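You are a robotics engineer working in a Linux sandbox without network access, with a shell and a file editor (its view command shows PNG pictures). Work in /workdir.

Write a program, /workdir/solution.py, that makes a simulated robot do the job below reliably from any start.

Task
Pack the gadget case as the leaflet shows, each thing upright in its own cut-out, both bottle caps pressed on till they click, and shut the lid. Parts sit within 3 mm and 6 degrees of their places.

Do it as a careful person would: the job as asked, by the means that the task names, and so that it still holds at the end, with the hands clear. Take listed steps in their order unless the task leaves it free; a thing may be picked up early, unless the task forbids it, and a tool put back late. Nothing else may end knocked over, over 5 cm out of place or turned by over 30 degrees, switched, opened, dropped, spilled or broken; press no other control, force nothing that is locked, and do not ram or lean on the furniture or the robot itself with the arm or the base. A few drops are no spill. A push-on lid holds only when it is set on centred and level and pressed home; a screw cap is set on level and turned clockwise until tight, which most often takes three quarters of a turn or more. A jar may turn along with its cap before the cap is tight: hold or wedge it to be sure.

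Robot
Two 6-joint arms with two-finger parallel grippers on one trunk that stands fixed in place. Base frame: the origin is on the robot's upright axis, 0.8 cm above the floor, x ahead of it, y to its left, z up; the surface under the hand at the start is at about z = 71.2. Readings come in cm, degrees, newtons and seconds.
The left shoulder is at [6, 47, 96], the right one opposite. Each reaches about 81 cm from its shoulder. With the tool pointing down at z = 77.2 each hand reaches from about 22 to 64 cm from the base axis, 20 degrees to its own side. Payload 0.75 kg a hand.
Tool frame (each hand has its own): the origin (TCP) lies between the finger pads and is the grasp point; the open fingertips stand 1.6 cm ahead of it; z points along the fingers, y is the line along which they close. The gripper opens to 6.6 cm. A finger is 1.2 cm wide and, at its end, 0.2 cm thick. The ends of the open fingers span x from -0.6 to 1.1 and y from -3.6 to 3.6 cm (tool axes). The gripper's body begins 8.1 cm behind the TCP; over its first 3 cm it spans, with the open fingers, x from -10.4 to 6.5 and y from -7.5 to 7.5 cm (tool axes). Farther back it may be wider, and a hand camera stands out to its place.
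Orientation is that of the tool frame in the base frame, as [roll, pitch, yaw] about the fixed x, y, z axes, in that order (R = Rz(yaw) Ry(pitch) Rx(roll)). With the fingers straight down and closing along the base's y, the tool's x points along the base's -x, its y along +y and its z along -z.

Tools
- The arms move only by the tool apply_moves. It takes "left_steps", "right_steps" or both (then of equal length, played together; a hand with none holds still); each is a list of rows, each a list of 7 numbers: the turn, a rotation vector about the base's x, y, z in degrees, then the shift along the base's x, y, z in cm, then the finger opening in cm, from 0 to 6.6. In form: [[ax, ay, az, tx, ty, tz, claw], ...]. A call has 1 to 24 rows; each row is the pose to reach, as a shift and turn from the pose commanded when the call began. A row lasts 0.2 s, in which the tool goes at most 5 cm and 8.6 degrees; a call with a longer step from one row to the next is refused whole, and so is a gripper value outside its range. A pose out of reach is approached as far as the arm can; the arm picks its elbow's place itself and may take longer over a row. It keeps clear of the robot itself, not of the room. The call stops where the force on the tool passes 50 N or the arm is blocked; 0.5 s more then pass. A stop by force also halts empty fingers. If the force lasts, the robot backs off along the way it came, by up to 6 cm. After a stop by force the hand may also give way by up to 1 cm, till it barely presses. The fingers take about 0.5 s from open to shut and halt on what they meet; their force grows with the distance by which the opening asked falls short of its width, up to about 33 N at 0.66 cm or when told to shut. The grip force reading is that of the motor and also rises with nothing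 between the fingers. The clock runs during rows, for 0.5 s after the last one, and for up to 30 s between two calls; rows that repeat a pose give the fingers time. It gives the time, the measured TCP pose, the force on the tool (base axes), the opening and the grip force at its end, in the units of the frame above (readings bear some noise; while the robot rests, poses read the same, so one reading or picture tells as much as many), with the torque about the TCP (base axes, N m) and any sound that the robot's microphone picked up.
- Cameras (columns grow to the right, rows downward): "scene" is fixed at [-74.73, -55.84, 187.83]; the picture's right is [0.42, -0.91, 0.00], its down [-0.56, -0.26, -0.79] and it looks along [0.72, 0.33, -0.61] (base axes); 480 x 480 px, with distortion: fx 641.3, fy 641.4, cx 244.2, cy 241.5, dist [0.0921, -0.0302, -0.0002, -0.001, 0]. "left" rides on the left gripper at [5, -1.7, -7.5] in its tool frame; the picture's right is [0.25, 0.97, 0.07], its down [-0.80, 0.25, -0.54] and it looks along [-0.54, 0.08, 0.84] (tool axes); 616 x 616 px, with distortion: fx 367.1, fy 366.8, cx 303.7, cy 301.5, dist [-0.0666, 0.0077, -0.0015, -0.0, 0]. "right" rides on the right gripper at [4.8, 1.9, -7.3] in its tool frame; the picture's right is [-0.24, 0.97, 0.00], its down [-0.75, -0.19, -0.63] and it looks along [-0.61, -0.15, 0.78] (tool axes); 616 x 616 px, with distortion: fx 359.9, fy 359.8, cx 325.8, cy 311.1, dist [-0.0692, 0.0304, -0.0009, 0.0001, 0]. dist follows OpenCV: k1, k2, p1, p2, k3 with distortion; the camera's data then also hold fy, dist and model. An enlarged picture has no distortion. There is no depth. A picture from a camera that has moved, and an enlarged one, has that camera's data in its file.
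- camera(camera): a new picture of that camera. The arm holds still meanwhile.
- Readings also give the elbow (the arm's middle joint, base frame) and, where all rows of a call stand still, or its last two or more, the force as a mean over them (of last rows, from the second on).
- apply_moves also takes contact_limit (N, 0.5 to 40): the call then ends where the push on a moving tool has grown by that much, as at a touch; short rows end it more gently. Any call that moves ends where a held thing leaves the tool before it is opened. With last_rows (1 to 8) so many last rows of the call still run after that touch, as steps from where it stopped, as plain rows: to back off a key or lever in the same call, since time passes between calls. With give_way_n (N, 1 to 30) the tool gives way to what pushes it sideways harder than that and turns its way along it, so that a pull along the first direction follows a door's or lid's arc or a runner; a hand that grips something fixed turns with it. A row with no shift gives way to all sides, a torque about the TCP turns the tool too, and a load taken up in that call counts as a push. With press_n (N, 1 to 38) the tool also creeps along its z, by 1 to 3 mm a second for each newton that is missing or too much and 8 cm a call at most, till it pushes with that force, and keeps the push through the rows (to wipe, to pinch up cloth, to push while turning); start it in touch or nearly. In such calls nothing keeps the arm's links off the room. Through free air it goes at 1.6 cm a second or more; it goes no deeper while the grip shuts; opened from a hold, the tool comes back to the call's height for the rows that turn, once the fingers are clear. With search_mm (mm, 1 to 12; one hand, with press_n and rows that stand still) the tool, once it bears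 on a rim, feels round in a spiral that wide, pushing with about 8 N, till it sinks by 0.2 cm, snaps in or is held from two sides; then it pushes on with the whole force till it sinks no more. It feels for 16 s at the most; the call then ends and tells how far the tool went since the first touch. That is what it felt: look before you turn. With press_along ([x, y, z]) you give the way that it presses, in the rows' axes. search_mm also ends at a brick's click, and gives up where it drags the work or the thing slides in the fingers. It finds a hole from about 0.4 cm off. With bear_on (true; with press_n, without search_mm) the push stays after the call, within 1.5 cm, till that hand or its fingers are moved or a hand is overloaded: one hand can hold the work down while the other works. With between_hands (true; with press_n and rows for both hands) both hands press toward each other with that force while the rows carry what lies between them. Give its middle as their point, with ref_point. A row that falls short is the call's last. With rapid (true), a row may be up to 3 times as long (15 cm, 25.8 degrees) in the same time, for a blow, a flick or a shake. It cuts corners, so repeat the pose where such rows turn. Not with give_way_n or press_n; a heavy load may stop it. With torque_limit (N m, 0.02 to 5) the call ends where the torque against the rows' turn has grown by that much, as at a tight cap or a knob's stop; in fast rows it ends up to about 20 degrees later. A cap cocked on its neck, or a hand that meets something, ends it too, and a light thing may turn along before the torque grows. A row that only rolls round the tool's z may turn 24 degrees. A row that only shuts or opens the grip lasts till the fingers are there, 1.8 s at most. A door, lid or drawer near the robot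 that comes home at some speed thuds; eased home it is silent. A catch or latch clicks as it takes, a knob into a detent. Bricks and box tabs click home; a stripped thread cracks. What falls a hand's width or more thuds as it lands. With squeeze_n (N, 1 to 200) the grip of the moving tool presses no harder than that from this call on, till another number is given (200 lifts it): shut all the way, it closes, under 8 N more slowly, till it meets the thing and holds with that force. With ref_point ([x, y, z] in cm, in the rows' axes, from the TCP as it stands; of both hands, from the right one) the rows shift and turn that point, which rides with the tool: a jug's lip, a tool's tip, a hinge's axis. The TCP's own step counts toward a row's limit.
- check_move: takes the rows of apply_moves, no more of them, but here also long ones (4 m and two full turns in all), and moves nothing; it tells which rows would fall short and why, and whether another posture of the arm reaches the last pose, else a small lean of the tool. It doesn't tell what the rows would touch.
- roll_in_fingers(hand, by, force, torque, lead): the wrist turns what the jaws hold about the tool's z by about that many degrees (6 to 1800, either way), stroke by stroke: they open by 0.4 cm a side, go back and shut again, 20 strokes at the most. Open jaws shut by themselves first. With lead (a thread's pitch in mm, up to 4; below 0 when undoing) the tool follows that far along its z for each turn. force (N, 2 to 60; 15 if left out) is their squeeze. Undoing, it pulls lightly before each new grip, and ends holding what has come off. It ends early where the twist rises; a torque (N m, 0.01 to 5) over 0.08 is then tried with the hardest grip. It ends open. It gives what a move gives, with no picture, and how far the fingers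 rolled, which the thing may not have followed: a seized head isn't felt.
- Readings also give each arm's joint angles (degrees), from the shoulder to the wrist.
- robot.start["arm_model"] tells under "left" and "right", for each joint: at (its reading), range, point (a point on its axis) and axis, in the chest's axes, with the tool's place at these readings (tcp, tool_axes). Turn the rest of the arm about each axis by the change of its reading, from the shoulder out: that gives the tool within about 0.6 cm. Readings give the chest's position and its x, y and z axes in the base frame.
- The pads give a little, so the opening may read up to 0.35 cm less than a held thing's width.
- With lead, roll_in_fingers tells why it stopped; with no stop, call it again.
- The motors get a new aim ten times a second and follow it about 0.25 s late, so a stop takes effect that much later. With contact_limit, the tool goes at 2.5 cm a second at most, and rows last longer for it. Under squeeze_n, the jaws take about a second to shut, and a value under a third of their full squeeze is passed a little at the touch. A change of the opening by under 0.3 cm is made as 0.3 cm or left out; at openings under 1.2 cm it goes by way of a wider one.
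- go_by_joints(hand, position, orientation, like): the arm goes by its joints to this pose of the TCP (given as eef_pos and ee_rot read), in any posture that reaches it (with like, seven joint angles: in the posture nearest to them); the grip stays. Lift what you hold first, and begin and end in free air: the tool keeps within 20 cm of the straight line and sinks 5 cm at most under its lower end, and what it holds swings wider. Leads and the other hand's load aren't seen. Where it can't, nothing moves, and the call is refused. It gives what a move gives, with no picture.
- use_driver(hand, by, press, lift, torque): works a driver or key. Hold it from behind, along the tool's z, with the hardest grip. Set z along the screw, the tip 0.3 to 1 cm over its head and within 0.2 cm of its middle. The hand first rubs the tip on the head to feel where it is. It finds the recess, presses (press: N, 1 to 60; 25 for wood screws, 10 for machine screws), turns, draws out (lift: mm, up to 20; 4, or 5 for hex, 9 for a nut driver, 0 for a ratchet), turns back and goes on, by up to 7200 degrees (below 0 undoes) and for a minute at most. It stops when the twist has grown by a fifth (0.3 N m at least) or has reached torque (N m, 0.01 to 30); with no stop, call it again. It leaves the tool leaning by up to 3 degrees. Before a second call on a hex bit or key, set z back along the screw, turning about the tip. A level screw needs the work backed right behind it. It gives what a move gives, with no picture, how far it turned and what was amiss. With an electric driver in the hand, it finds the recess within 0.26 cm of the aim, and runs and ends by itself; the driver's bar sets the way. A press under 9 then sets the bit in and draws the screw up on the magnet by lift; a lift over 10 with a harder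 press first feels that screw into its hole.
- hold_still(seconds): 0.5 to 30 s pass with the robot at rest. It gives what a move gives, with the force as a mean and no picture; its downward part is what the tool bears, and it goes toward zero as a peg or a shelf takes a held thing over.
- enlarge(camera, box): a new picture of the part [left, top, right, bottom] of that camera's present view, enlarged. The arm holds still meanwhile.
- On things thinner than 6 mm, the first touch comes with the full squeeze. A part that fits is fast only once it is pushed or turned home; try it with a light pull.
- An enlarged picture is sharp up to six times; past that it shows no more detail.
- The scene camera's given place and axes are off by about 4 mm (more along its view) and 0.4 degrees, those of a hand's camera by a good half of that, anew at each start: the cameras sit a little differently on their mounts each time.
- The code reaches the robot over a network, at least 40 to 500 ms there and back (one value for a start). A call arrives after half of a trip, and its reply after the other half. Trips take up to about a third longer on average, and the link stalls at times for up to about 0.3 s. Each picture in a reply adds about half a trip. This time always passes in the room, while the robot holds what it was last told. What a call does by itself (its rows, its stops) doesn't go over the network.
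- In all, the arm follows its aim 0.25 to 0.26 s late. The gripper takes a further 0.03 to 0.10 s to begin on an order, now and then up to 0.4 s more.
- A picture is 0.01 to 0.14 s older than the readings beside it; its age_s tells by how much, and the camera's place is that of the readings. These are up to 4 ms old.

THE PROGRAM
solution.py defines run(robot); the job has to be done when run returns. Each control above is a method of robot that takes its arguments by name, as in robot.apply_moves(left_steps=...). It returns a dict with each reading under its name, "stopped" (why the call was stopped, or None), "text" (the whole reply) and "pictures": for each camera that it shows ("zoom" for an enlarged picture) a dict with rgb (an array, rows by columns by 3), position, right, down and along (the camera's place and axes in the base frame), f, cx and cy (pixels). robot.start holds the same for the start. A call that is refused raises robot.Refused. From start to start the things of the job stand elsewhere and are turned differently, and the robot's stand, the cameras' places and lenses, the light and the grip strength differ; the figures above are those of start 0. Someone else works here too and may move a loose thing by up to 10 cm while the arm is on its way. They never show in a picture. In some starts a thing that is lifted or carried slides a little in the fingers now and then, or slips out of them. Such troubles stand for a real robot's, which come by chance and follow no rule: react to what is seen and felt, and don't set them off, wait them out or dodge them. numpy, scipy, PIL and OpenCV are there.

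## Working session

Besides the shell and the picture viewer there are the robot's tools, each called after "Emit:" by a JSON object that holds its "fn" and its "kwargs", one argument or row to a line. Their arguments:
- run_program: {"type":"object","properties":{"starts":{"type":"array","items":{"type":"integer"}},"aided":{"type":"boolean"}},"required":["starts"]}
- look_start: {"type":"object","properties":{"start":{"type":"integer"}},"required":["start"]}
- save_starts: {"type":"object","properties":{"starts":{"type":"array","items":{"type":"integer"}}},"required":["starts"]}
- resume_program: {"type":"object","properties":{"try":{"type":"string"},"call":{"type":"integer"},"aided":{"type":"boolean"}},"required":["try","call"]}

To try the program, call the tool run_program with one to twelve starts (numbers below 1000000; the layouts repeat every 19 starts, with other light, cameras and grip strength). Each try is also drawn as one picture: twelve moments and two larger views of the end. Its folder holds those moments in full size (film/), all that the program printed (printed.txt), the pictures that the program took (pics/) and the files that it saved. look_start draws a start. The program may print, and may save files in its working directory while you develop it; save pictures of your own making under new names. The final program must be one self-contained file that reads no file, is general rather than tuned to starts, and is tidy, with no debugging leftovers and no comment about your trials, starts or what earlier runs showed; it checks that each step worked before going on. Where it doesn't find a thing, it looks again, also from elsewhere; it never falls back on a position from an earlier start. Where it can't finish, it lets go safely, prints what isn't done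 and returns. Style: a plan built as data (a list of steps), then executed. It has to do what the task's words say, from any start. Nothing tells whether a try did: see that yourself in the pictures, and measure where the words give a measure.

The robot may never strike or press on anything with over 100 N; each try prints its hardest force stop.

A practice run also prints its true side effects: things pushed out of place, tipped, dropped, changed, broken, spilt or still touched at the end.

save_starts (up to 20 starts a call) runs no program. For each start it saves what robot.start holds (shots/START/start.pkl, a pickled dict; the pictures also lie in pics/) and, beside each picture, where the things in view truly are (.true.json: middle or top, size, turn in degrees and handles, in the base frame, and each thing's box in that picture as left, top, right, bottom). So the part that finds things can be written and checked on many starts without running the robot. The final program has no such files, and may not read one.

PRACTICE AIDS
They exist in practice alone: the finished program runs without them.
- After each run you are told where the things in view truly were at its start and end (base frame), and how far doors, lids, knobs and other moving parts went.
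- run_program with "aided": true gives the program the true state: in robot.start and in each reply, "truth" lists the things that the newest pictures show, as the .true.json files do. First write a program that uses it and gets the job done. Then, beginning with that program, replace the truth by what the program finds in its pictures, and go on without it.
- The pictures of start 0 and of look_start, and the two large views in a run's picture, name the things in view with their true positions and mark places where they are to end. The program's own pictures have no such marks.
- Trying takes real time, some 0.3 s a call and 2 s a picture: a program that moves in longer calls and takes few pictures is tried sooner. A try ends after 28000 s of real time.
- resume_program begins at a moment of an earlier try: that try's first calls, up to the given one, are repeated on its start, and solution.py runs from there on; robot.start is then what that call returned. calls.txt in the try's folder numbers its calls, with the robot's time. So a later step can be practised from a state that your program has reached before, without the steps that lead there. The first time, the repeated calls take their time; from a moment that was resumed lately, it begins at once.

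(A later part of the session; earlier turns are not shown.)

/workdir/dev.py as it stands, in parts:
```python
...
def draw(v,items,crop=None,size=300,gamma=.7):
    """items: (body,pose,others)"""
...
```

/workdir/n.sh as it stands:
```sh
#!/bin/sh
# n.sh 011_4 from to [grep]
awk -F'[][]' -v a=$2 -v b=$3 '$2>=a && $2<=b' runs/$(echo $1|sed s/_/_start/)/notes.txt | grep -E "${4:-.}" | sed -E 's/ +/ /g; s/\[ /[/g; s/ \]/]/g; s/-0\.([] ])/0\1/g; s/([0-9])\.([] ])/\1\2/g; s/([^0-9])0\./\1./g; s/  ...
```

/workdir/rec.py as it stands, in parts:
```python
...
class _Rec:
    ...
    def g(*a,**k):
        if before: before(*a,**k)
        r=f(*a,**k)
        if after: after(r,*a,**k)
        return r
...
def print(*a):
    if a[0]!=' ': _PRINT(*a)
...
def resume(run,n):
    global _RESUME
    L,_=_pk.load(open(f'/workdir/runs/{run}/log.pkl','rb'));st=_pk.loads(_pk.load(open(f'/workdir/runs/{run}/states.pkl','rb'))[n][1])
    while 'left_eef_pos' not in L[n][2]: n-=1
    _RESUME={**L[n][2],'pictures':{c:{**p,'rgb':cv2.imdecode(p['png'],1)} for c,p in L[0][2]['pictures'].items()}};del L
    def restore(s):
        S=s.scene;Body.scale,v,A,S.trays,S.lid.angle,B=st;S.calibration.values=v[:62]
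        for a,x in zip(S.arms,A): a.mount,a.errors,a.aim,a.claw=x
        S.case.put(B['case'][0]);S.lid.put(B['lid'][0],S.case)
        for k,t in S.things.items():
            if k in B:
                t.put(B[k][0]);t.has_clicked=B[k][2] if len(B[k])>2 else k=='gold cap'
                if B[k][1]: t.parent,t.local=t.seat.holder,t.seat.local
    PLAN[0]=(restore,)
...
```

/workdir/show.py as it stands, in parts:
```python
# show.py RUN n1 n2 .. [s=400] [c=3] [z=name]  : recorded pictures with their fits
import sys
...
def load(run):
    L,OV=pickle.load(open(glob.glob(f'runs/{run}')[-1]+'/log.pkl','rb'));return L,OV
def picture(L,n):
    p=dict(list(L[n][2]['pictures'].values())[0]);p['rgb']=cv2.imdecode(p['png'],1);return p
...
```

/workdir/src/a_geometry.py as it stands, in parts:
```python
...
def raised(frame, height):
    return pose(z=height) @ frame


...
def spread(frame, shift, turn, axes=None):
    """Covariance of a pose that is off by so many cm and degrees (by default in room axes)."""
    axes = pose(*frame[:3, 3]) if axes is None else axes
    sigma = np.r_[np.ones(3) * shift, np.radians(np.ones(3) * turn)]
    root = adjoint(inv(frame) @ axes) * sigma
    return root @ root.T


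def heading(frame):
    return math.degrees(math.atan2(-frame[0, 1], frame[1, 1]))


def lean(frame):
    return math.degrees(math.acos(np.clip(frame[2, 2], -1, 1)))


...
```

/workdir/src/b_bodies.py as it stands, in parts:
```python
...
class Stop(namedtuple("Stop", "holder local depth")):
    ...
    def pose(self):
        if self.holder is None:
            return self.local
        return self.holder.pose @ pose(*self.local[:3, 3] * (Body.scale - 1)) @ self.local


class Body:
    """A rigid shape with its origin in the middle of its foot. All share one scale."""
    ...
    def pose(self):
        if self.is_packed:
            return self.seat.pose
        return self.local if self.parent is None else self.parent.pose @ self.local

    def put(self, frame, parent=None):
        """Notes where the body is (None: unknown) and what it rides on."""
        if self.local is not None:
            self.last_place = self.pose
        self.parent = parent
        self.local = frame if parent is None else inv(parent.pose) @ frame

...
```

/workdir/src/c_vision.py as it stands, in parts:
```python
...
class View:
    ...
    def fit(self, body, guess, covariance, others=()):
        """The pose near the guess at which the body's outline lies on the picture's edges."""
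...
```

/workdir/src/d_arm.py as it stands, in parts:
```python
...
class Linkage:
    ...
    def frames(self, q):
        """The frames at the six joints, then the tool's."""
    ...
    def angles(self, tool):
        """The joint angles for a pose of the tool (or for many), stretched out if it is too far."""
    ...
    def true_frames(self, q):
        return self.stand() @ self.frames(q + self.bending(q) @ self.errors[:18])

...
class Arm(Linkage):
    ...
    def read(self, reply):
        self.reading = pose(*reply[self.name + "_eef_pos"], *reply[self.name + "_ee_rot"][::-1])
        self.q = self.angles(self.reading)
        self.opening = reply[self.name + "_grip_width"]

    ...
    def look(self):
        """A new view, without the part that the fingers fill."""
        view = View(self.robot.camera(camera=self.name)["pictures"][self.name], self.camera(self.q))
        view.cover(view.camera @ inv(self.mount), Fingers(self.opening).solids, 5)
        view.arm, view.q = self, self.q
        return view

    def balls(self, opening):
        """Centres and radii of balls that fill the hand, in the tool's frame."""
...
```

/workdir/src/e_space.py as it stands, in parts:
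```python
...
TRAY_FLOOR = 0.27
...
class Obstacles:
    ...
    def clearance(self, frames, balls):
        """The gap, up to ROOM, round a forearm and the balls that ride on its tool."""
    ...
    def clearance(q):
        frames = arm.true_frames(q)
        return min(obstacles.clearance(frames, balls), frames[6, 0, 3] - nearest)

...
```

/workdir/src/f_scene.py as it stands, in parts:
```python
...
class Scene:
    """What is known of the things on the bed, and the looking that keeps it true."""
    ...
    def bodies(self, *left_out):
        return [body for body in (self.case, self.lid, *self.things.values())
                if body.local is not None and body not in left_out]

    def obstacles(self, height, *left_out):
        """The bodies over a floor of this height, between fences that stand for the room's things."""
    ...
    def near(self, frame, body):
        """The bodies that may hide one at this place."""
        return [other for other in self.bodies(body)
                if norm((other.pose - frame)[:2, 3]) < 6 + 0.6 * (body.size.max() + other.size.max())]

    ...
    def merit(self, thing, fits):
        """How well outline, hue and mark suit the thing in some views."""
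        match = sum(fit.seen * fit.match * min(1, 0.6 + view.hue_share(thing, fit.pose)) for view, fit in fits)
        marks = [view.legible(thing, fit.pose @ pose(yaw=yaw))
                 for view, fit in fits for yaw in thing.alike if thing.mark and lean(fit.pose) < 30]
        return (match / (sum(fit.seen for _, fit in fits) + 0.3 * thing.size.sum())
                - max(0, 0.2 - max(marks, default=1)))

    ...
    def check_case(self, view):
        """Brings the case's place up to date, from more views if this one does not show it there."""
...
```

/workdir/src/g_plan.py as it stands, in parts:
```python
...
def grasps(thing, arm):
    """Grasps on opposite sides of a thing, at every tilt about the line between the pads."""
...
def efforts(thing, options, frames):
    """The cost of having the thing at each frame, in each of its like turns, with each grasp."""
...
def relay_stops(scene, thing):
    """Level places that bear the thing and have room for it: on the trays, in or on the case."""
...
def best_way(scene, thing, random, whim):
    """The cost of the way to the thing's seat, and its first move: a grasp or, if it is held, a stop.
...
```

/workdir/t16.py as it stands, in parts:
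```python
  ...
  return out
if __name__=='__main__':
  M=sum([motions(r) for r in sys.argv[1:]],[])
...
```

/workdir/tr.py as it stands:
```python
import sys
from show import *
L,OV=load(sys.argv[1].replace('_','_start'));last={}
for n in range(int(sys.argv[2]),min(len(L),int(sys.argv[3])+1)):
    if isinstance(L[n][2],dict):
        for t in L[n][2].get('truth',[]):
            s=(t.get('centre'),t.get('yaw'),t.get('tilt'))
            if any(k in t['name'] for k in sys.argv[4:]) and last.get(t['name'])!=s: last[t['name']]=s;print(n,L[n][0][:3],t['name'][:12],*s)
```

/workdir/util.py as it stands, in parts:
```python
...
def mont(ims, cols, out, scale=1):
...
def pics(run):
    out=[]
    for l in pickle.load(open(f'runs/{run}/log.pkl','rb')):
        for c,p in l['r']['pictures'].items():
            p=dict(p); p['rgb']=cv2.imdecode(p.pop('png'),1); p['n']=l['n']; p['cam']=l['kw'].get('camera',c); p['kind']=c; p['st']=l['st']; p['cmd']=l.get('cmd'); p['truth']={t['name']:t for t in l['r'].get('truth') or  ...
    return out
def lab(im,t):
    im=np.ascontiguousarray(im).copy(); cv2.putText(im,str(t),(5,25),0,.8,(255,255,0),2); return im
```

View /workdir/tmp/a.png

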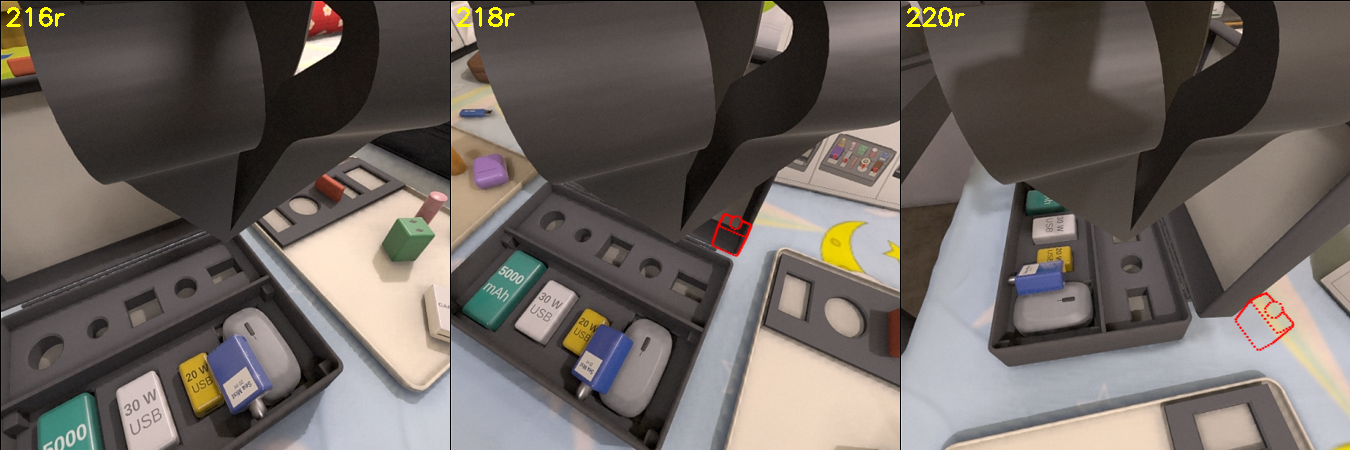

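```bash
cd /workdir && cat > off.py <<'E'
"""offline scene from a recorded run: scene(run,n) at checkpoint n; rview(S,L,n) a recorded view"""
from show import *
def scene(run,n=None):
    run=run.replace('_','_start');L,OV=load(run);ST=pickle.load(open(f'runs/{run}/states.pkl','rb'));n=max(k for k in ST if n is None or k<=n)
    Body_scale,v,A,trays,angle,B=pickle.loads(ST[n][1])
    while 'left_eef_pos' not in L[n][2]: n-=1
    start={**L[n][2],'pictures':{c:{**p,'rgb':cv2.imdecode(p['png'],1)} for c,p in L[0][2]['pictures'].items()}}
    S=Scene(type('R',(),dict(start=start)));Body.scale=Body_scale;S.trays=trays;S.lid.angle=angle;S.calibration.values=v[:62]
    for a,x in zip(S.arms,A): a.mount,a.errors,a.aim,a.claw=x
    S.case.put(B['case'][0]);S.lid.put(B['lid'][0],S.case)
    for k,t in S.things.items():
        if k in B:
            t.put(B[k][0]);t.has_clicked=B[k][2]
            if B[k][1]: t.parent,t.local=t.seat.holder,t.seat.local
    return S,L
def rview(S,L,n):
    a=S.arms[L[n][1]['camera']=='right'];m=n
    while not isinstance(L[m][2],dict) or 'left_eef_pos' not in L[m][2]: m-=1
    a.read(L[m][2]);a.robot=type('R',(),dict(camera=lambda camera:{'pictures':{camera:picture(L,n)}}));v=a.look();v.n=n;return v
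E
python - <<'E'
from off import *
S,L=scene('021_22');t=S.things['fast charger']
print(t.pose[:3,3],heading(t.pose))
for b in S.bodies(t):
    d=(inv(t.pose)@b.pose)[:3,3]
    if norm(d)<14: print(b.name,d)
op=[g for a in S.arms for g in grasps(t,a)];st=relay_stops(S,t);print(len(st),sum(s.holder is not None for s in st))
c=efforts(t,op,np.array([t.pose,t.seat.pose]+[s.pose for s in st])).min(1);side=np.array([g.arm.side for g in op])
print('pick',np.isfinite(c[0])[side>0].sum(),'seat',np.isfinite(c[1])[side>0].sum(),np.isfinite(c[1])[side<0].sum())
both=np.isfinite(c[2:,side>0]).any(1)&np.isfinite(c[2:,side<0]).any(1);print('both',both.sum())
ob=S.obstacles(TRAY_FLOOR,t)
gaps=[(round(ob.clearance(g.arm.frames(g.arm.angles(raised(t.pose@g.tool,.5))),g.arm.balls(g.width+1.2)),2),k) for k,g in enumerate(op) if np.isfinite(c[0,k])]
print(sorted(gaps)[::-1][:20])
print(best_way(S,t,np.random.default_rng(0),0))
E
./n.sh 021_26 240 257 'PICK|PUT|push|TROUBLE|fit'; python tr.py 021_26 238 257 cologne; ./n.sh 021_26 305 331 'PICK|PUT|push|TROUBLE|fit|grip'; python tr.py 021_26 305 331 'mist'
```

```text
[45.969 32.896 72.227] 102.65035767610358
adaptor [-1.317  4.691 -0.001]
mist bottle [-12.118  -1.18    0.032]
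cable reel [-8.362  6.637  0.025]
1200 437
pick 82 seat 8 74
both 393
[(np.float64(-0.25), 54), (np.float64(-0.26), 57), (np.float64(-0.3), 58), (np.float64(-0.31), 4), (np.float64(-0.32), 56), (np.float64(-0.32), 3), (np.float64(-0.34), 55), (np.float64(-0.37), 5), (np.float64(-0.4), 59), (np.float64(-0.52), 60), (np.float64(-0.69), 2), (np.float64(-1.01), 53), (np.float64(-1.19), 6), (np.float64(-1.23), 61), (np.float64(-1.31), 1), (np.float64(-1.46), 0), (np.float64(-1.58), 62), (np.float64(-1.77), 52), (np.float64(-2.19), 41), (np.float64(-2.25), 40)]
(inf, None)
[240] PUT cologne case [5.21 9.99 .4] -45 depth 2.37
[244] cologne m.81 s18 [-.05 -.01 .04] [-.8 .4 0]
[244] case m.55 s32 [-.09 .06 .01] [0 .1 .1]
[244] case m.55 s32 [-.08 .06 0] [0 0 .1]
[246] cologne m.84 s18 [-.06 -.01 .04] [-.9 .4 0]
[246] case m.50 s26 [.07 -.01 .09] [0 -.1 -.1]
[246] case m.49 s26 [.1 -.03 .11] [0 .1 .1]
[247] tr l [.85 -.45 2.03] [-1.2 -2 0] F [1 0 19] w 2.77 push 3
[248] tr l [.99 -.54 2.01] [-1.5 -2 .2] F [7 -4 8] w 2.77 push 3.0
[249] TROUBLE the cologne stays 1.9 cm too high
[249] PUT cologne case [5.21 9.99 .4] -45 depth 2.37
[252] cologne m.89 s18 [-.12 .05 .36] [-1.5 1.9 .1]
[252] case m.26 s24 [-.1 -.16 .04] [-.2 0 -.5]
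[252] case m.54 s26 [.68 -.37 .27] [-.1 0 -1.7]
[254] cologne m.85 s18 [-.13 .07 .35] [-1.4 2 0]
[254] case m.85 s16 [.25 -.12 -.07] [0 -.4 -.7]
[254] case m.85 s16 [.23 -.1 -.07] [0 -.2 -.8]
[255] tr l [-.02 0 .13] [-.1 0 -.1] F [-4 0 7] w 2.77 push 3
238 cam cologne bott [41.3, 10.8, 79.0] -43.0 0
238 cam cologne cap [33.7, -32.8, 74.0] -20.0 0
240 app cologne bott [41.2, 10.8, 79.0] -43.0 0
241 app cologne bott [41.1, 10.8, 85.1] -43.0 0
242 app cologne bott [47.6, 12.6, 85.0] 24.0 4
243 app cologne bott [53.5, 14.7, 85.1] 93.0 1
245 app cologne bott [55.0, 14.1, 82.5] 93.0 4
247 app cologne bott [54.1, 14.5, 78.8] 93.0 4
248 app cologne bott [54.2, 14.4, 78.8] 94.0 0
249 app cologne bott [53.3, 15.0, 79.7] 94.0 2
250 app cologne bott [52.1, 15.1, 82.4] 93.0 6
251 app cologne bott [52.2, 14.9, 82.8] 93.0 6
252 cam cologne bott [52.1, 15.0, 82.9] 93.0 6
253 app cologne bott [54.0, 14.4, 79.4] 91.0 1
255 app cologne bott [54.6, 14.0, 76.5] 91.0 0
[305] blue cap m.72 s10 [-.01 .06 -.05] [.1 0 0]
[305] blue cap m.73 s10 [.02 .06 -.12] [0 0 .3]
[307] grip .0 -> 1.74 26.2
[307] PUT blue cap mist bottle [0 0 4.97] 180 depth 1.23
[312] blue cap m.68 s4 [-.07 -.04 -.1] [0 .1 -.2]
[312] case m.53 s35 [.26 -.09 -.01] [0 -.3 .3]
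[312] case m.55 s35 [.22 -.08 -.02] [.1 .1 .5]
[314] blue cap m.44 s6 [.69 .41 -.05] [-3.1 2.2 -.1]
[314] case m.54 s26 [-.02 .01 -.03] [0 .1 .1]
[314] case m.51 s26 [-.07 .13 0] [-.2 .1 .7]
[315] tr r [.28 .33 1.14] [.9 -.8 .1] F [2 3 11] w 1.74 push 3
[316] tr r [.32 .35 1.09] [.9 -1 .1] F [-4 -5 8] w 1.74 push 3.0
[317] TROUBLE the blue cap stays 1.0 cm too high
[317] PUT blue cap mist bottle [0 0 4.97] 180 depth 1.23
[320] blue cap m.87 s4 [0 -.01 .06] [-1.8 1.8 .1]
[320] case m.53 s39 [-.02 .05 -.02] [0 0 .3]
[320] case m.53 s39 [-.04 .05 .01] [-.1 0 .6]
[322] blue cap m.40 s7 [.85 .42 -.21] [-2.9 2.7 -.3]
[322] TROUBLE the blue cap is not seen in the fingers
[322] PUT blue cap mist bottle [0 0 4.97] 180 depth 1.23
[325] blue cap m.71 s4 [-.07 0 -.11] [-1.5 1.4 0]
[325] case m.53 s36 [-.01 0 -.02] [-.1 0 .2]
[325] case m.52 s36 [-.02 0 -.02] [-.1 0 .2]
[327] blue cap m.78 s4 [-.01 -.01 .04] [-1.9 1.9 .1]
[327] case m.53 s29 [-.02 .02 -.02] [0 0 0]
[327] case m.54 s29 [-.02 .02 -.03] [-.1 0 0]
[328] tr r [-.05 -.02 .2] [0 .1 .1] F [-4 -4 6] w 1.74 push 3
[329] grip 2.54 -> 2.52 .0
[331] case m.57 s41 [.01 -.02 -.02] [-.1 0 -.1]
[331] case m.57 s40 [.01 -.02 -.02] [-.1 0 -.1]
[331] blue cap m.81 s10 [-.06 .01 .03] [0 0 0]
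[331] blue cap m.81 s10 [-.05 .01 .07] [-.2 0 .8]
305 cam body mist bo [49.0, -4.3, 76.3] -108.0 0
315 app body mist bo [49.1, -4.1, 76.3] -108.0 1
316 app body mist bo [49.1, -4.2, 76.3] -108.0 0
328 app body mist bo [49.0, -4.2, 76.3] -107.0 0
```

```bash
cd /workdir && for r in runs/021_*; do tail -1 $r/printed.txt | cut -c1-80; grep LID $r/notes.txt | sed -n 12p; done; python - <<'E'
import re,glob,numpy as np
for f in sorted(glob.glob('runs/021_*/notes.txt')):
    out=[];al=[]
    for l in open(f):
        m=re.match(r'\[(\d+)\]\s+(\w\w) (\w) miss \[([^\]]*)\] \[([^\]]*)\]',l)
        if m and 'push' not in l:
            d=np.linalg.norm(np.array(m[4].split(),float));al.append(d)
            if d>.6: out.append('%s%s:%.1f'%(m[1],m[2],d))
    print(f[5:16],np.percentile(al,[50,90,99]).round(2),' '.join(out)[:200])
E
./n.sh 021_24 345 400 'PICK|PUT|push|TROUBLE|fit.*cap|grip|REPLY|PRESS'; python tr.py 021_24 350 392 'cologne'
```

```text
calls 98 pics 32 real 349 cpu 69 mem 414
[56] LID 106.0
calls 235 pics 73 real 544 cpu 77 mem 461
[56] LID 106.0
calls 97 pics 32 real 324 cpu 68 mem 434
[55] LID 105.0
calls 163 pics 48 real 470 cpu 76 mem 434
[60] LID 106.0
calls 260 pics 80 real 611 cpu 86 mem 510
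[55] LID 105.0
calls 417 pics 124 real 935 cpu 100 mem 502
[54] LID 106.0
calls 137 pics 42 real 423 cpu 81 mem 419
[54] LID 106.0
calls 545 pics 149 real 1251 cpu 117 mem 426
[61] LID 106.0
021_start19 [0.17 0.25 0.49] 51sw:0.6
021_start20 [0.12 0.27 0.37] 
021_start21 [0.1  0.21 0.25] 
021_start22 [0.11 0.19 0.24] 
021_start23 [0.11 0.25 0.77] 227tr:0.7 229sw:1.7 230sw:0.8
021_start24 [0.17 0.29 0.6 ] 383tr:0.6 387tr:0.6 397sw:0.6
021_start25 [0.12 0.2  0.3 ] 
021_start26 [0.13 0.25 1.59] 191tr:1.5 193tr:1.3 245tr:3.6 250tr:3.4 251sw:3.0 257tr:1.4 296tr:1.5 298tr:1.3 539tr:1.2
[346] grip .0 -> 2.03 20.7
[346] PUT gold cap cologne [0 0 5.28] 15 depth 1.22
[349] gold cap m.89 s6 [.01 .01 0] [.1 -.3 0]
[351] gold cap m.82 s6 [.02 0 -.02] [0 -.3 0]
[352] tr l [.11 .06 .14] [.1 -.1 0] F [-8 6 6] w 2.03 push 3
[353] grip 2.83 -> 2.84 .1
[355] gold cap m.77 s12 [.08 .05 .03] [0 -.1 0]
[355] gold cap m.77 s12 [.01 .13 .14] [1.9 .4 -1.8]
[355] PRESS gold cap
[360] tr l [.06 .02 .23] [-.1 -.1 .3] F [-4 4 6] w .0 push 3
[361] tr l [.02 -.04 .16] [0 -.1 .2] F [-3 4 8] w .0 push 9
[362] REPLY None ['heard: snap']
[362] tr l [.02 .01 .09] [-.1 -.1 .2] F [6 -5 11] w .0 push 15
[364] gold cap m.52 s8 [.01 .04 .01] [0 -.1 -.1]
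[364] gold cap m.72 s11 [.15 -.01 .36] [-2.6 2.1 -1]
[364] PRESS gold cap
[368] tr l [0 .04 -.16] [0 .1 0] F [2 0 2] w .0 push 3
[369] tr l [0 .06 -.01] [.1 .1 -.1] F [1 1 10] w .0 push 8
[370] tr l [.02 .03 .09] [-.1 -.1 0] F [0 0 12] w .0 push 14
[372] gold cap m.71 s10 [-.02 .02 .02] [0 .1 0]
[372] gold cap m.55 s11 [.44 .08 .62] [3.1 1 1.3]
[372] PICK gold cap left [52.65 10.22 77.48] w 2.14 tool z [.06 -.18 -.98] x [-.6 .78 -.18]
[375] gold cap m.55 s12 [-.31 .27 -.09] [.2 .3 0]
[375] gold cap m.72 s12 [-.27 .24 -.25] [5.6 -.2 -.1]
[377] gold cap m.71 s12 [-.01 0 0] [.1 0 0]
[377] gold cap m.75 s8 [.04 -.12 -.13] [-1.9 .1 -.2]
[379] grip .0 -> 2.0 20.8
[379] PUT gold cap cologne [0 0 5.28] 0 depth 1.22
[382] gold cap m.89 s6 [-.07 .06 .1] [-.8 -.6 0]
[384] gold cap m.90 s6 [-.07 .06 .1] [-.8 -.6 0]
[385] tr l [.84 -.71 2.54] [-2 -2.1 .1] F [-5 3 20] w 2.0 push 3
[386] tr l [1 -.85 2.56] [-2.1 -2.3 .1] F [5 -4 11] w 2.0 push 3.0
[387] TROUBLE the gold cap stays 2.5 cm too high
[387] PUT gold cap cologne [0 0 5.28] 0 depth 1.22
[390] gold cap m.87 s6 [-.1 .1 .17] [1.7 2.3 .1]
[392] gold cap m.89 s6 [-.1 .1 .15] [1.9 2.5 .1]
[393] tr l [-.08 .08 .28] [-.1 .2 0] F [0 0 11] w 2.0 push 3
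[394] grip 2.8 -> 2.87 1.2
[396] gold cap m.28 s10 [.01 .4 -.08] [.3 .1 0]
[396] gold cap m.42 s12 [-.97 .86 1.14] [.9 -.4 -2.1]
[396] TROUBLE the gold cap is not where it was
350 app cologne bott [52.4, 10.4, 74.9] 53.0 0
350 app cologne cap [52.3, 10.3, 79.8] 115.0 0
352 app cologne bott [52.4, 10.5, 74.9] 52.0 0
352 app cologne cap [52.4, 10.5, 77.9] 115.0 0
360 app cologne cap [52.4, 10.5, 77.9] 116.0 1
361 app cologne cap [52.4, 10.4, 77.9] 115.0 3
362 app cologne cap [52.3, 10.5, 77.8] 116.0 2
363 app cologne bott [52.3, 10.5, 74.9] 52.0 0
363 app cologne cap [52.3, 10.5, 77.8] 115.0 0
370 app cologne bott [52.3, 10.4, 74.9] 52.0 0
370 app cologne cap [52.3, 10.4, 77.8] 115.0 0
371 app cologne bott [52.3, 10.5, 74.9] 53.0 0
371 app cologne cap [52.3, 10.5, 77.8] 116.0 0
379 app cologne bott [52.2, 10.4, 75.0] 51.0 1
379 app cologne cap [52.2, 10.4, 77.8] 115.0 1
380 app cologne bott [52.2, 10.3, 78.3] 51.0 1
380 app cologne cap [52.2, 10.3, 81.2] 114.0 1
381 app cologne bott [52.5, 9.9, 78.3] 53.0 4
381 app cologne cap [52.4, 10.1, 81.2] 116.0 4
383 app cologne bott [52.9, 9.9, 77.3] 53.0 4
383 app cologne cap [52.7, 10.0, 80.1] 116.0 4
385 app cologne bott [53.3, 9.5, 77.3] 53.0 0
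385 app cologne cap [53.3, 9.5, 80.1] 116.0 0
386 app cologne bott [53.5, 9.4, 77.3] 53.0 0
386 app cologne cap [53.5, 9.4, 80.1] 116.0 0
387 app cologne bott [52.8, 10.1, 77.3] 53.0 2
387 app cologne cap [52.8, 10.1, 80.2] 116.0 2
388 app cologne bott [52.7, 10.2, 78.4] 52.0 2
388 app cologne cap [52.8, 10.1, 81.2] 116.0 2
389 app cologne bott [52.4, 10.4, 78.4] 52.0 3
389 app cologne cap [52.5, 10.3, 81.2] 116.0 3
391 app cologne bott [52.5, 10.3, 77.1] 53.0 0
391 app cologne cap [52.5, 10.3, 79.9] 116.0 0
```

```bash
cd /workdir && rm -f tmp/*.png; python - <<'E'
from dev import *
P=pics('007_start9');ims=[]
for p in P:
    if p['kind']=='zoom' and any(k in str(p.get('of')) for k in('balm','adaptor','flash','reel','cap','cologne','mist')):
        ims.append(lab(cv2.resize(p['rgb'][::-1,::-1],(200,200),interpolation=cv2.INTER_AREA),p['of'][:10]))
print(len(ims));mont(ims[:16],8,'tmp/a.png')
E
```

```text
28
```

View /workdir/tmp/a.png

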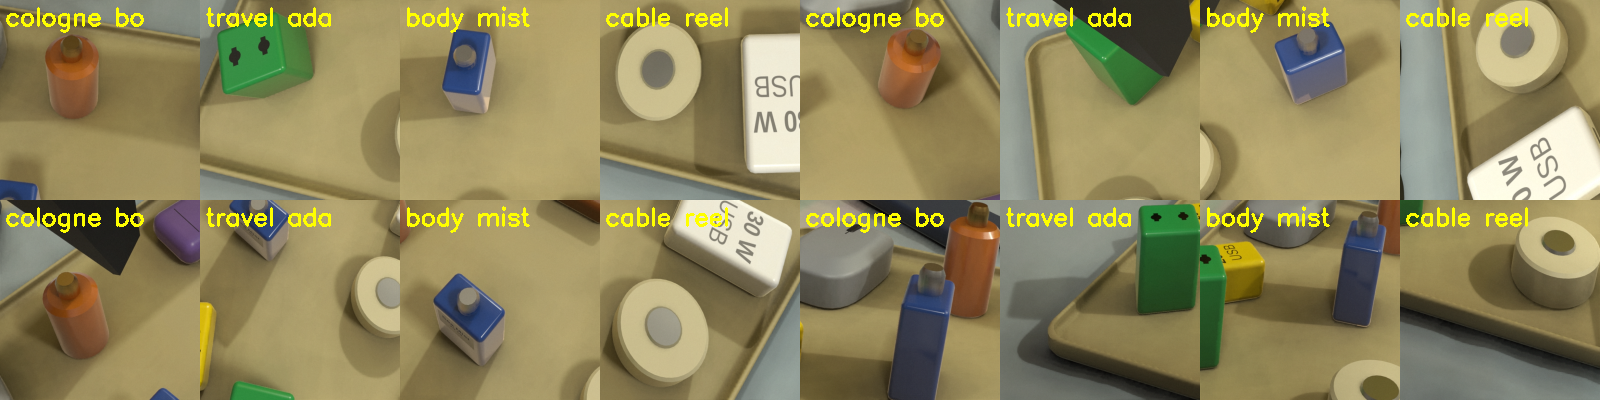

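```bash
cd /workdir && rm -f tmp/*.png; python - <<'E'
from dev import *
P=pics('007_start9');ims=[]
for k in('balm','flash','cap'):
  for p in P:
    if p['kind']=='zoom' and k in str(p.get('of')):
        ims.append(lab(cv2.resize(p['rgb'][::-1,::-1][100:-100,100:-100],(220,220),interpolation=cv2.INTER_AREA),p['of'][:10]))
print(len(ims));mont(ims[:8]+ims[10:12]+ims[14:16],6,'tmp/a.png')
E
```

```text
12
```

View /workdir/tmp/a.png

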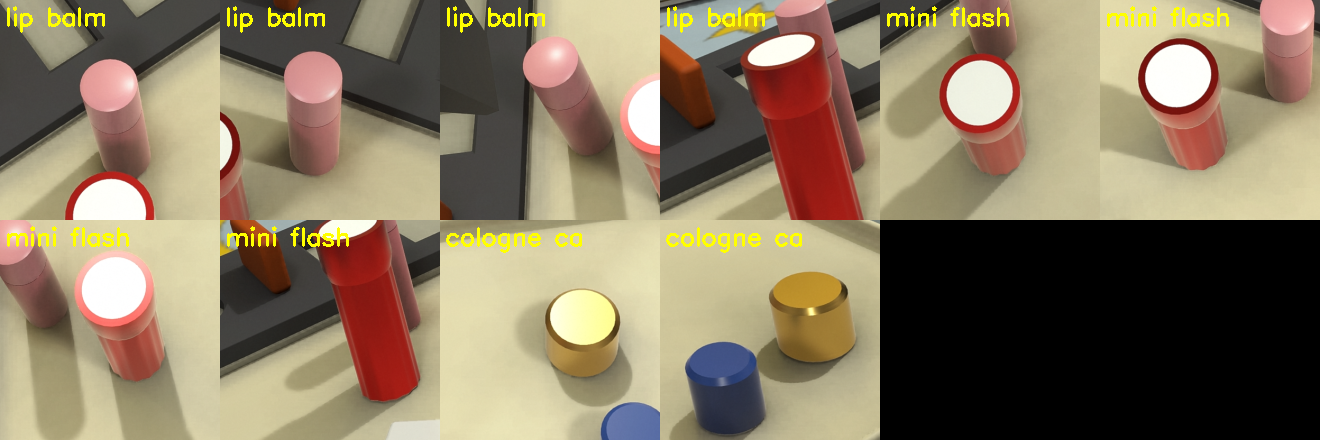

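Emit:
{"fn": "save_starts", "kwargs": {
  "starts": [900,901,902,903,904,905,906,907,908,909,910,911,912,913,914,915,916,917,918,919]
}}

```text
shots/900: start.pkl, pics/000_scene.true.json, pics/000_right.true.json, pics/000_left.true.json
shots/901: start.pkl, pics/000_scene.true.json, pics/000_right.true.json, pics/000_left.true.json
shots/902: start.pkl, pics/000_scene.true.json, pics/000_right.true.json, pics/000_left.true.json
shots/903: start.pkl, pics/000_scene.true.json, pics/000_right.true.json, pics/000_left.true.json
shots/904: start.pkl, pics/000_scene.true.json, pics/000_right.true.json, pics/000_left.true.json
shots/905: start.pkl, pics/000_scene.true.json, pics/000_right.true.json, pics/000_left.true.json
shots/906: start.pkl, pics/000_scene.true.json, pics/000_right.true.json, pics/000_left.true.json
shots/907: start.pkl, pics/000_scene.true.json, pics/000_right.true.json, pics/000_left.true.json
shots/908: start.pkl, pics/000_scene.true.json, pics/000_right.true.json, pics/000_left.true.json
shots/909: start.pkl, pics/000_scene.true.json, pics/000_right.true.json, pics/000_left.true.json
shots/910: start.pkl, pics/000_scene.true.json, pics/000_right.true.json, pics/000_left.true.json
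shots/911: start.pkl, pics/000_scene.true.json, pics/000_right.true.json, pics/000_left.true.json
shots/912: start.pkl, pics/000_scene.true.json, pics/000_right.true.json, pics/000_left.true.json
shots/913: start.pkl, pics/000_scene.true.json, pics/000_right.true.json, pics/000_left.true.json
shots/914: start.pkl, pics/000_scene.true.json, pics/000_right.true.json, pics/000_left.true.json
shots/915: start.pkl, pics/000_scene.true.json, pics/000_right.true.json, pics/000_left.true.json
shots/916: start.pkl, pics/000_scene.true.json, pics/000_right.true.json, pics/000_left.true.json
shots/917: start.pkl, pics/000_scene.true.json, pics/000_right.true.json, pics/000_left.true.json
shots/918: start.pkl, pics/000_scene.true.json, pics/000_right.true.json, pics/000_left.true.json
shots/919: start.pkl, pics/000_scene.true.json, pics/000_right.true.json, pics/000_left.true.json
```

```bash
cd /workdir && python - <<'E'
import json,glob,numpy as np
def T(k):
    d={}
    for f in glob.glob(f'shots/{k}/pics/*.true.json'):
        J=json.load(open(f));J=J['things'] if isinstance(J,dict) else J
        d.update({t['name']:t for t in J})
    return d
for k in range(900,920):
    a,b=T(k),T(k%19);c=[n for n in a if n in b and 'centre' in a[n]]
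    d={n:np.linalg.norm(np.subtract(a[n]['centre'],b[n]['centre'])[:2]) for n in c}
    print(k,len(a),a['gadget case']['centre'],a['gadget case']['yaw'],a['gadget case']['size'][0],b['gadget case']['size'][0],'moved',{n:round(v,1) for n,v in d.items() if v>1},'turned',[n for n in c if abs((a[n].get('yaw',0)-b[n].get('yaw',0)+180)%360-180)>5],'tilt',[(n,t['tilt']) for n,t in a.items() if t.get('tilt',0)>3 and 'lid' not in n])
E
```

```text
900 16 [45.8, 6.9, 75.2] -105.0 26.0 26.0 moved {} turned [] tilt []
901 16 [51.8, -7.1, 75.0] -89.0 25.1 25.1 moved {} turned [] tilt []
902 16 [46.5, 5.9, 75.2] -77.0 26.8 26.8 moved {} turned [] tilt []
903 16 [46.1, -8.2, 74.7] -94.0 25.0 25.0 moved {} turned [] tilt []
904 16 [48.6, 9.9, 75.1] -79.0 25.1 25.1 moved {} turned [] tilt []
905 16 [48.8, -1.5, 75.0] -90.0 25.8 25.8 moved {} turned [] tilt []
906 16 [47.1, 0.0, 73.8] -94.0 26.6 26.6 moved {} turned [] tilt []
907 16 [42.8, 0.6, 75.1] -78.0 25.5 25.5 moved {} turned [] tilt []
908 16 [47.8, 0.9, 74.2] -95.0 26.1 26.1 moved {} turned [] tilt []
909 16 [44.8, 5.4, 75.1] -85.0 26.5 26.5 moved {} turned [] tilt []
910 16 [45.8, 4.1, 73.6] -88.0 25.3 25.3 moved {} turned [] tilt []
911 16 [46.4, 12.2, 74.1] -62.0 25.3 25.3 moved {} turned [] tilt []
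912 16 [50.7, 5.5, 73.6] -106.0 25.7 25.7 moved {} turned [] tilt []
913 16 [42.9, 2.0, 73.7] -87.0 25.8 25.8 moved {} turned [] tilt []
914 16 [46.3, 5.3, 73.8] -85.0 24.9 24.9 moved {} turned [] tilt []
915 16 [41.2, -9.6, 73.9] -83.0 25.2 25.2 moved {} turned [] tilt []
916 16 [47.3, 3.4, 73.7] -90.0 26.7 26.7 moved {} turned [] tilt []
917 16 [46.3, 1.3, 73.6] -97.0 26.0 26.0 moved {} turned [] tilt []
918 16 [50.0, 2.8, 75.3] -98.0 25.3 25.3 moved {} turned [] tilt []
919 16 [45.8, 6.9, 75.2] -105.0 26.0 26.0 moved {} turned [] tilt []
```

```bash
cd /workdir && rm -f tmp/*.png; cat > t20.py <<'E'
# all 'inspect' views after a seat placement
from off import *
import re
def inspections(run):
    N=open(f'runs/{run.replace("_","_start")}/notes.txt').read().split('\n');out=[];cur=None
    for l in N:
        m=re.match(r'\[(\d+)\] PUT (.*) (case|insert|cologne|mist bottle|None) \[.*depth (.*)',l)
        if m: cur=[m[2],0] if float(m[4])>.5 else None
        if cur and ' grip ' in l: cur[1]=1
        m=re.match(r'\[(\d+)\]\s+fit v(\d+) (.*?) m\d',l)
        if cur and cur[1] and m and m[3]==cur[0]: out.append((int(m[2]),cur[0]));cur=None
    return out
if __name__=='__main__':
  ims=[]
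  for run in ['021_19','021_21','021_25','021_26']:
    n,name=[x for x in inspections(run) if 'batt' in x[1]][0]
    S,L=scene(run,n-1);v=rview(S,L,n);t=S.things[name];t.put(t.seat.pose,S.case);S.check_case(v);g=t.pose
    sway=spread(g,.06,.2,v.arm.true_frames(v.q)[5])
    for sh in(.15,1):
        f=v.fit(t,g,sway+sh**2*spread(g,(.5,.5,.3),(3,3,4)),S.near(g,t));print(run,n,'%.2f %.0f merit %.2f'%(f.match,f.seen,S.merit(t,[(v,f)])),(inv(g)@f.pose)[:3,3],lean(f.pose))
        ims.append(draw(v,[(t,f.pose,S.near(g,t))],1.25,330))
  mont(ims,4,'tmp/a.png')
E
python t20.py
```

```text
021_19 97 0.63 29 merit 0.55 [ 0.198 -0.024 -0.18 ] 0.5678475789256184
021_19 97 0.77 28 merit 0.67 [-0.05  -0.11  -0.569] 1.8099281447648459
021_21 96 0.77 28 merit 0.67 [ 0.127 -0.038 -0.149] 0.07789385562546104
021_21 96 0.85 21 merit 0.70 [ 0.008 -0.065 -0.377] 1.13357302507379
021_25 136 0.73 29 merit 0.63 [ 0.18  -0.011 -0.112] 0.23178054587049707
021_25 136 0.86 16 merit 0.67 [-0.017 -0.078 -0.432] 2.931641543793538
021_26 105 0.86 30 merit 0.74 [-0.088  0.04  -0.048] 0.26701008186128866
021_26 105 0.79 29 merit 0.69 [-0.026  0.052 -0.112] 3.532516763366646
```

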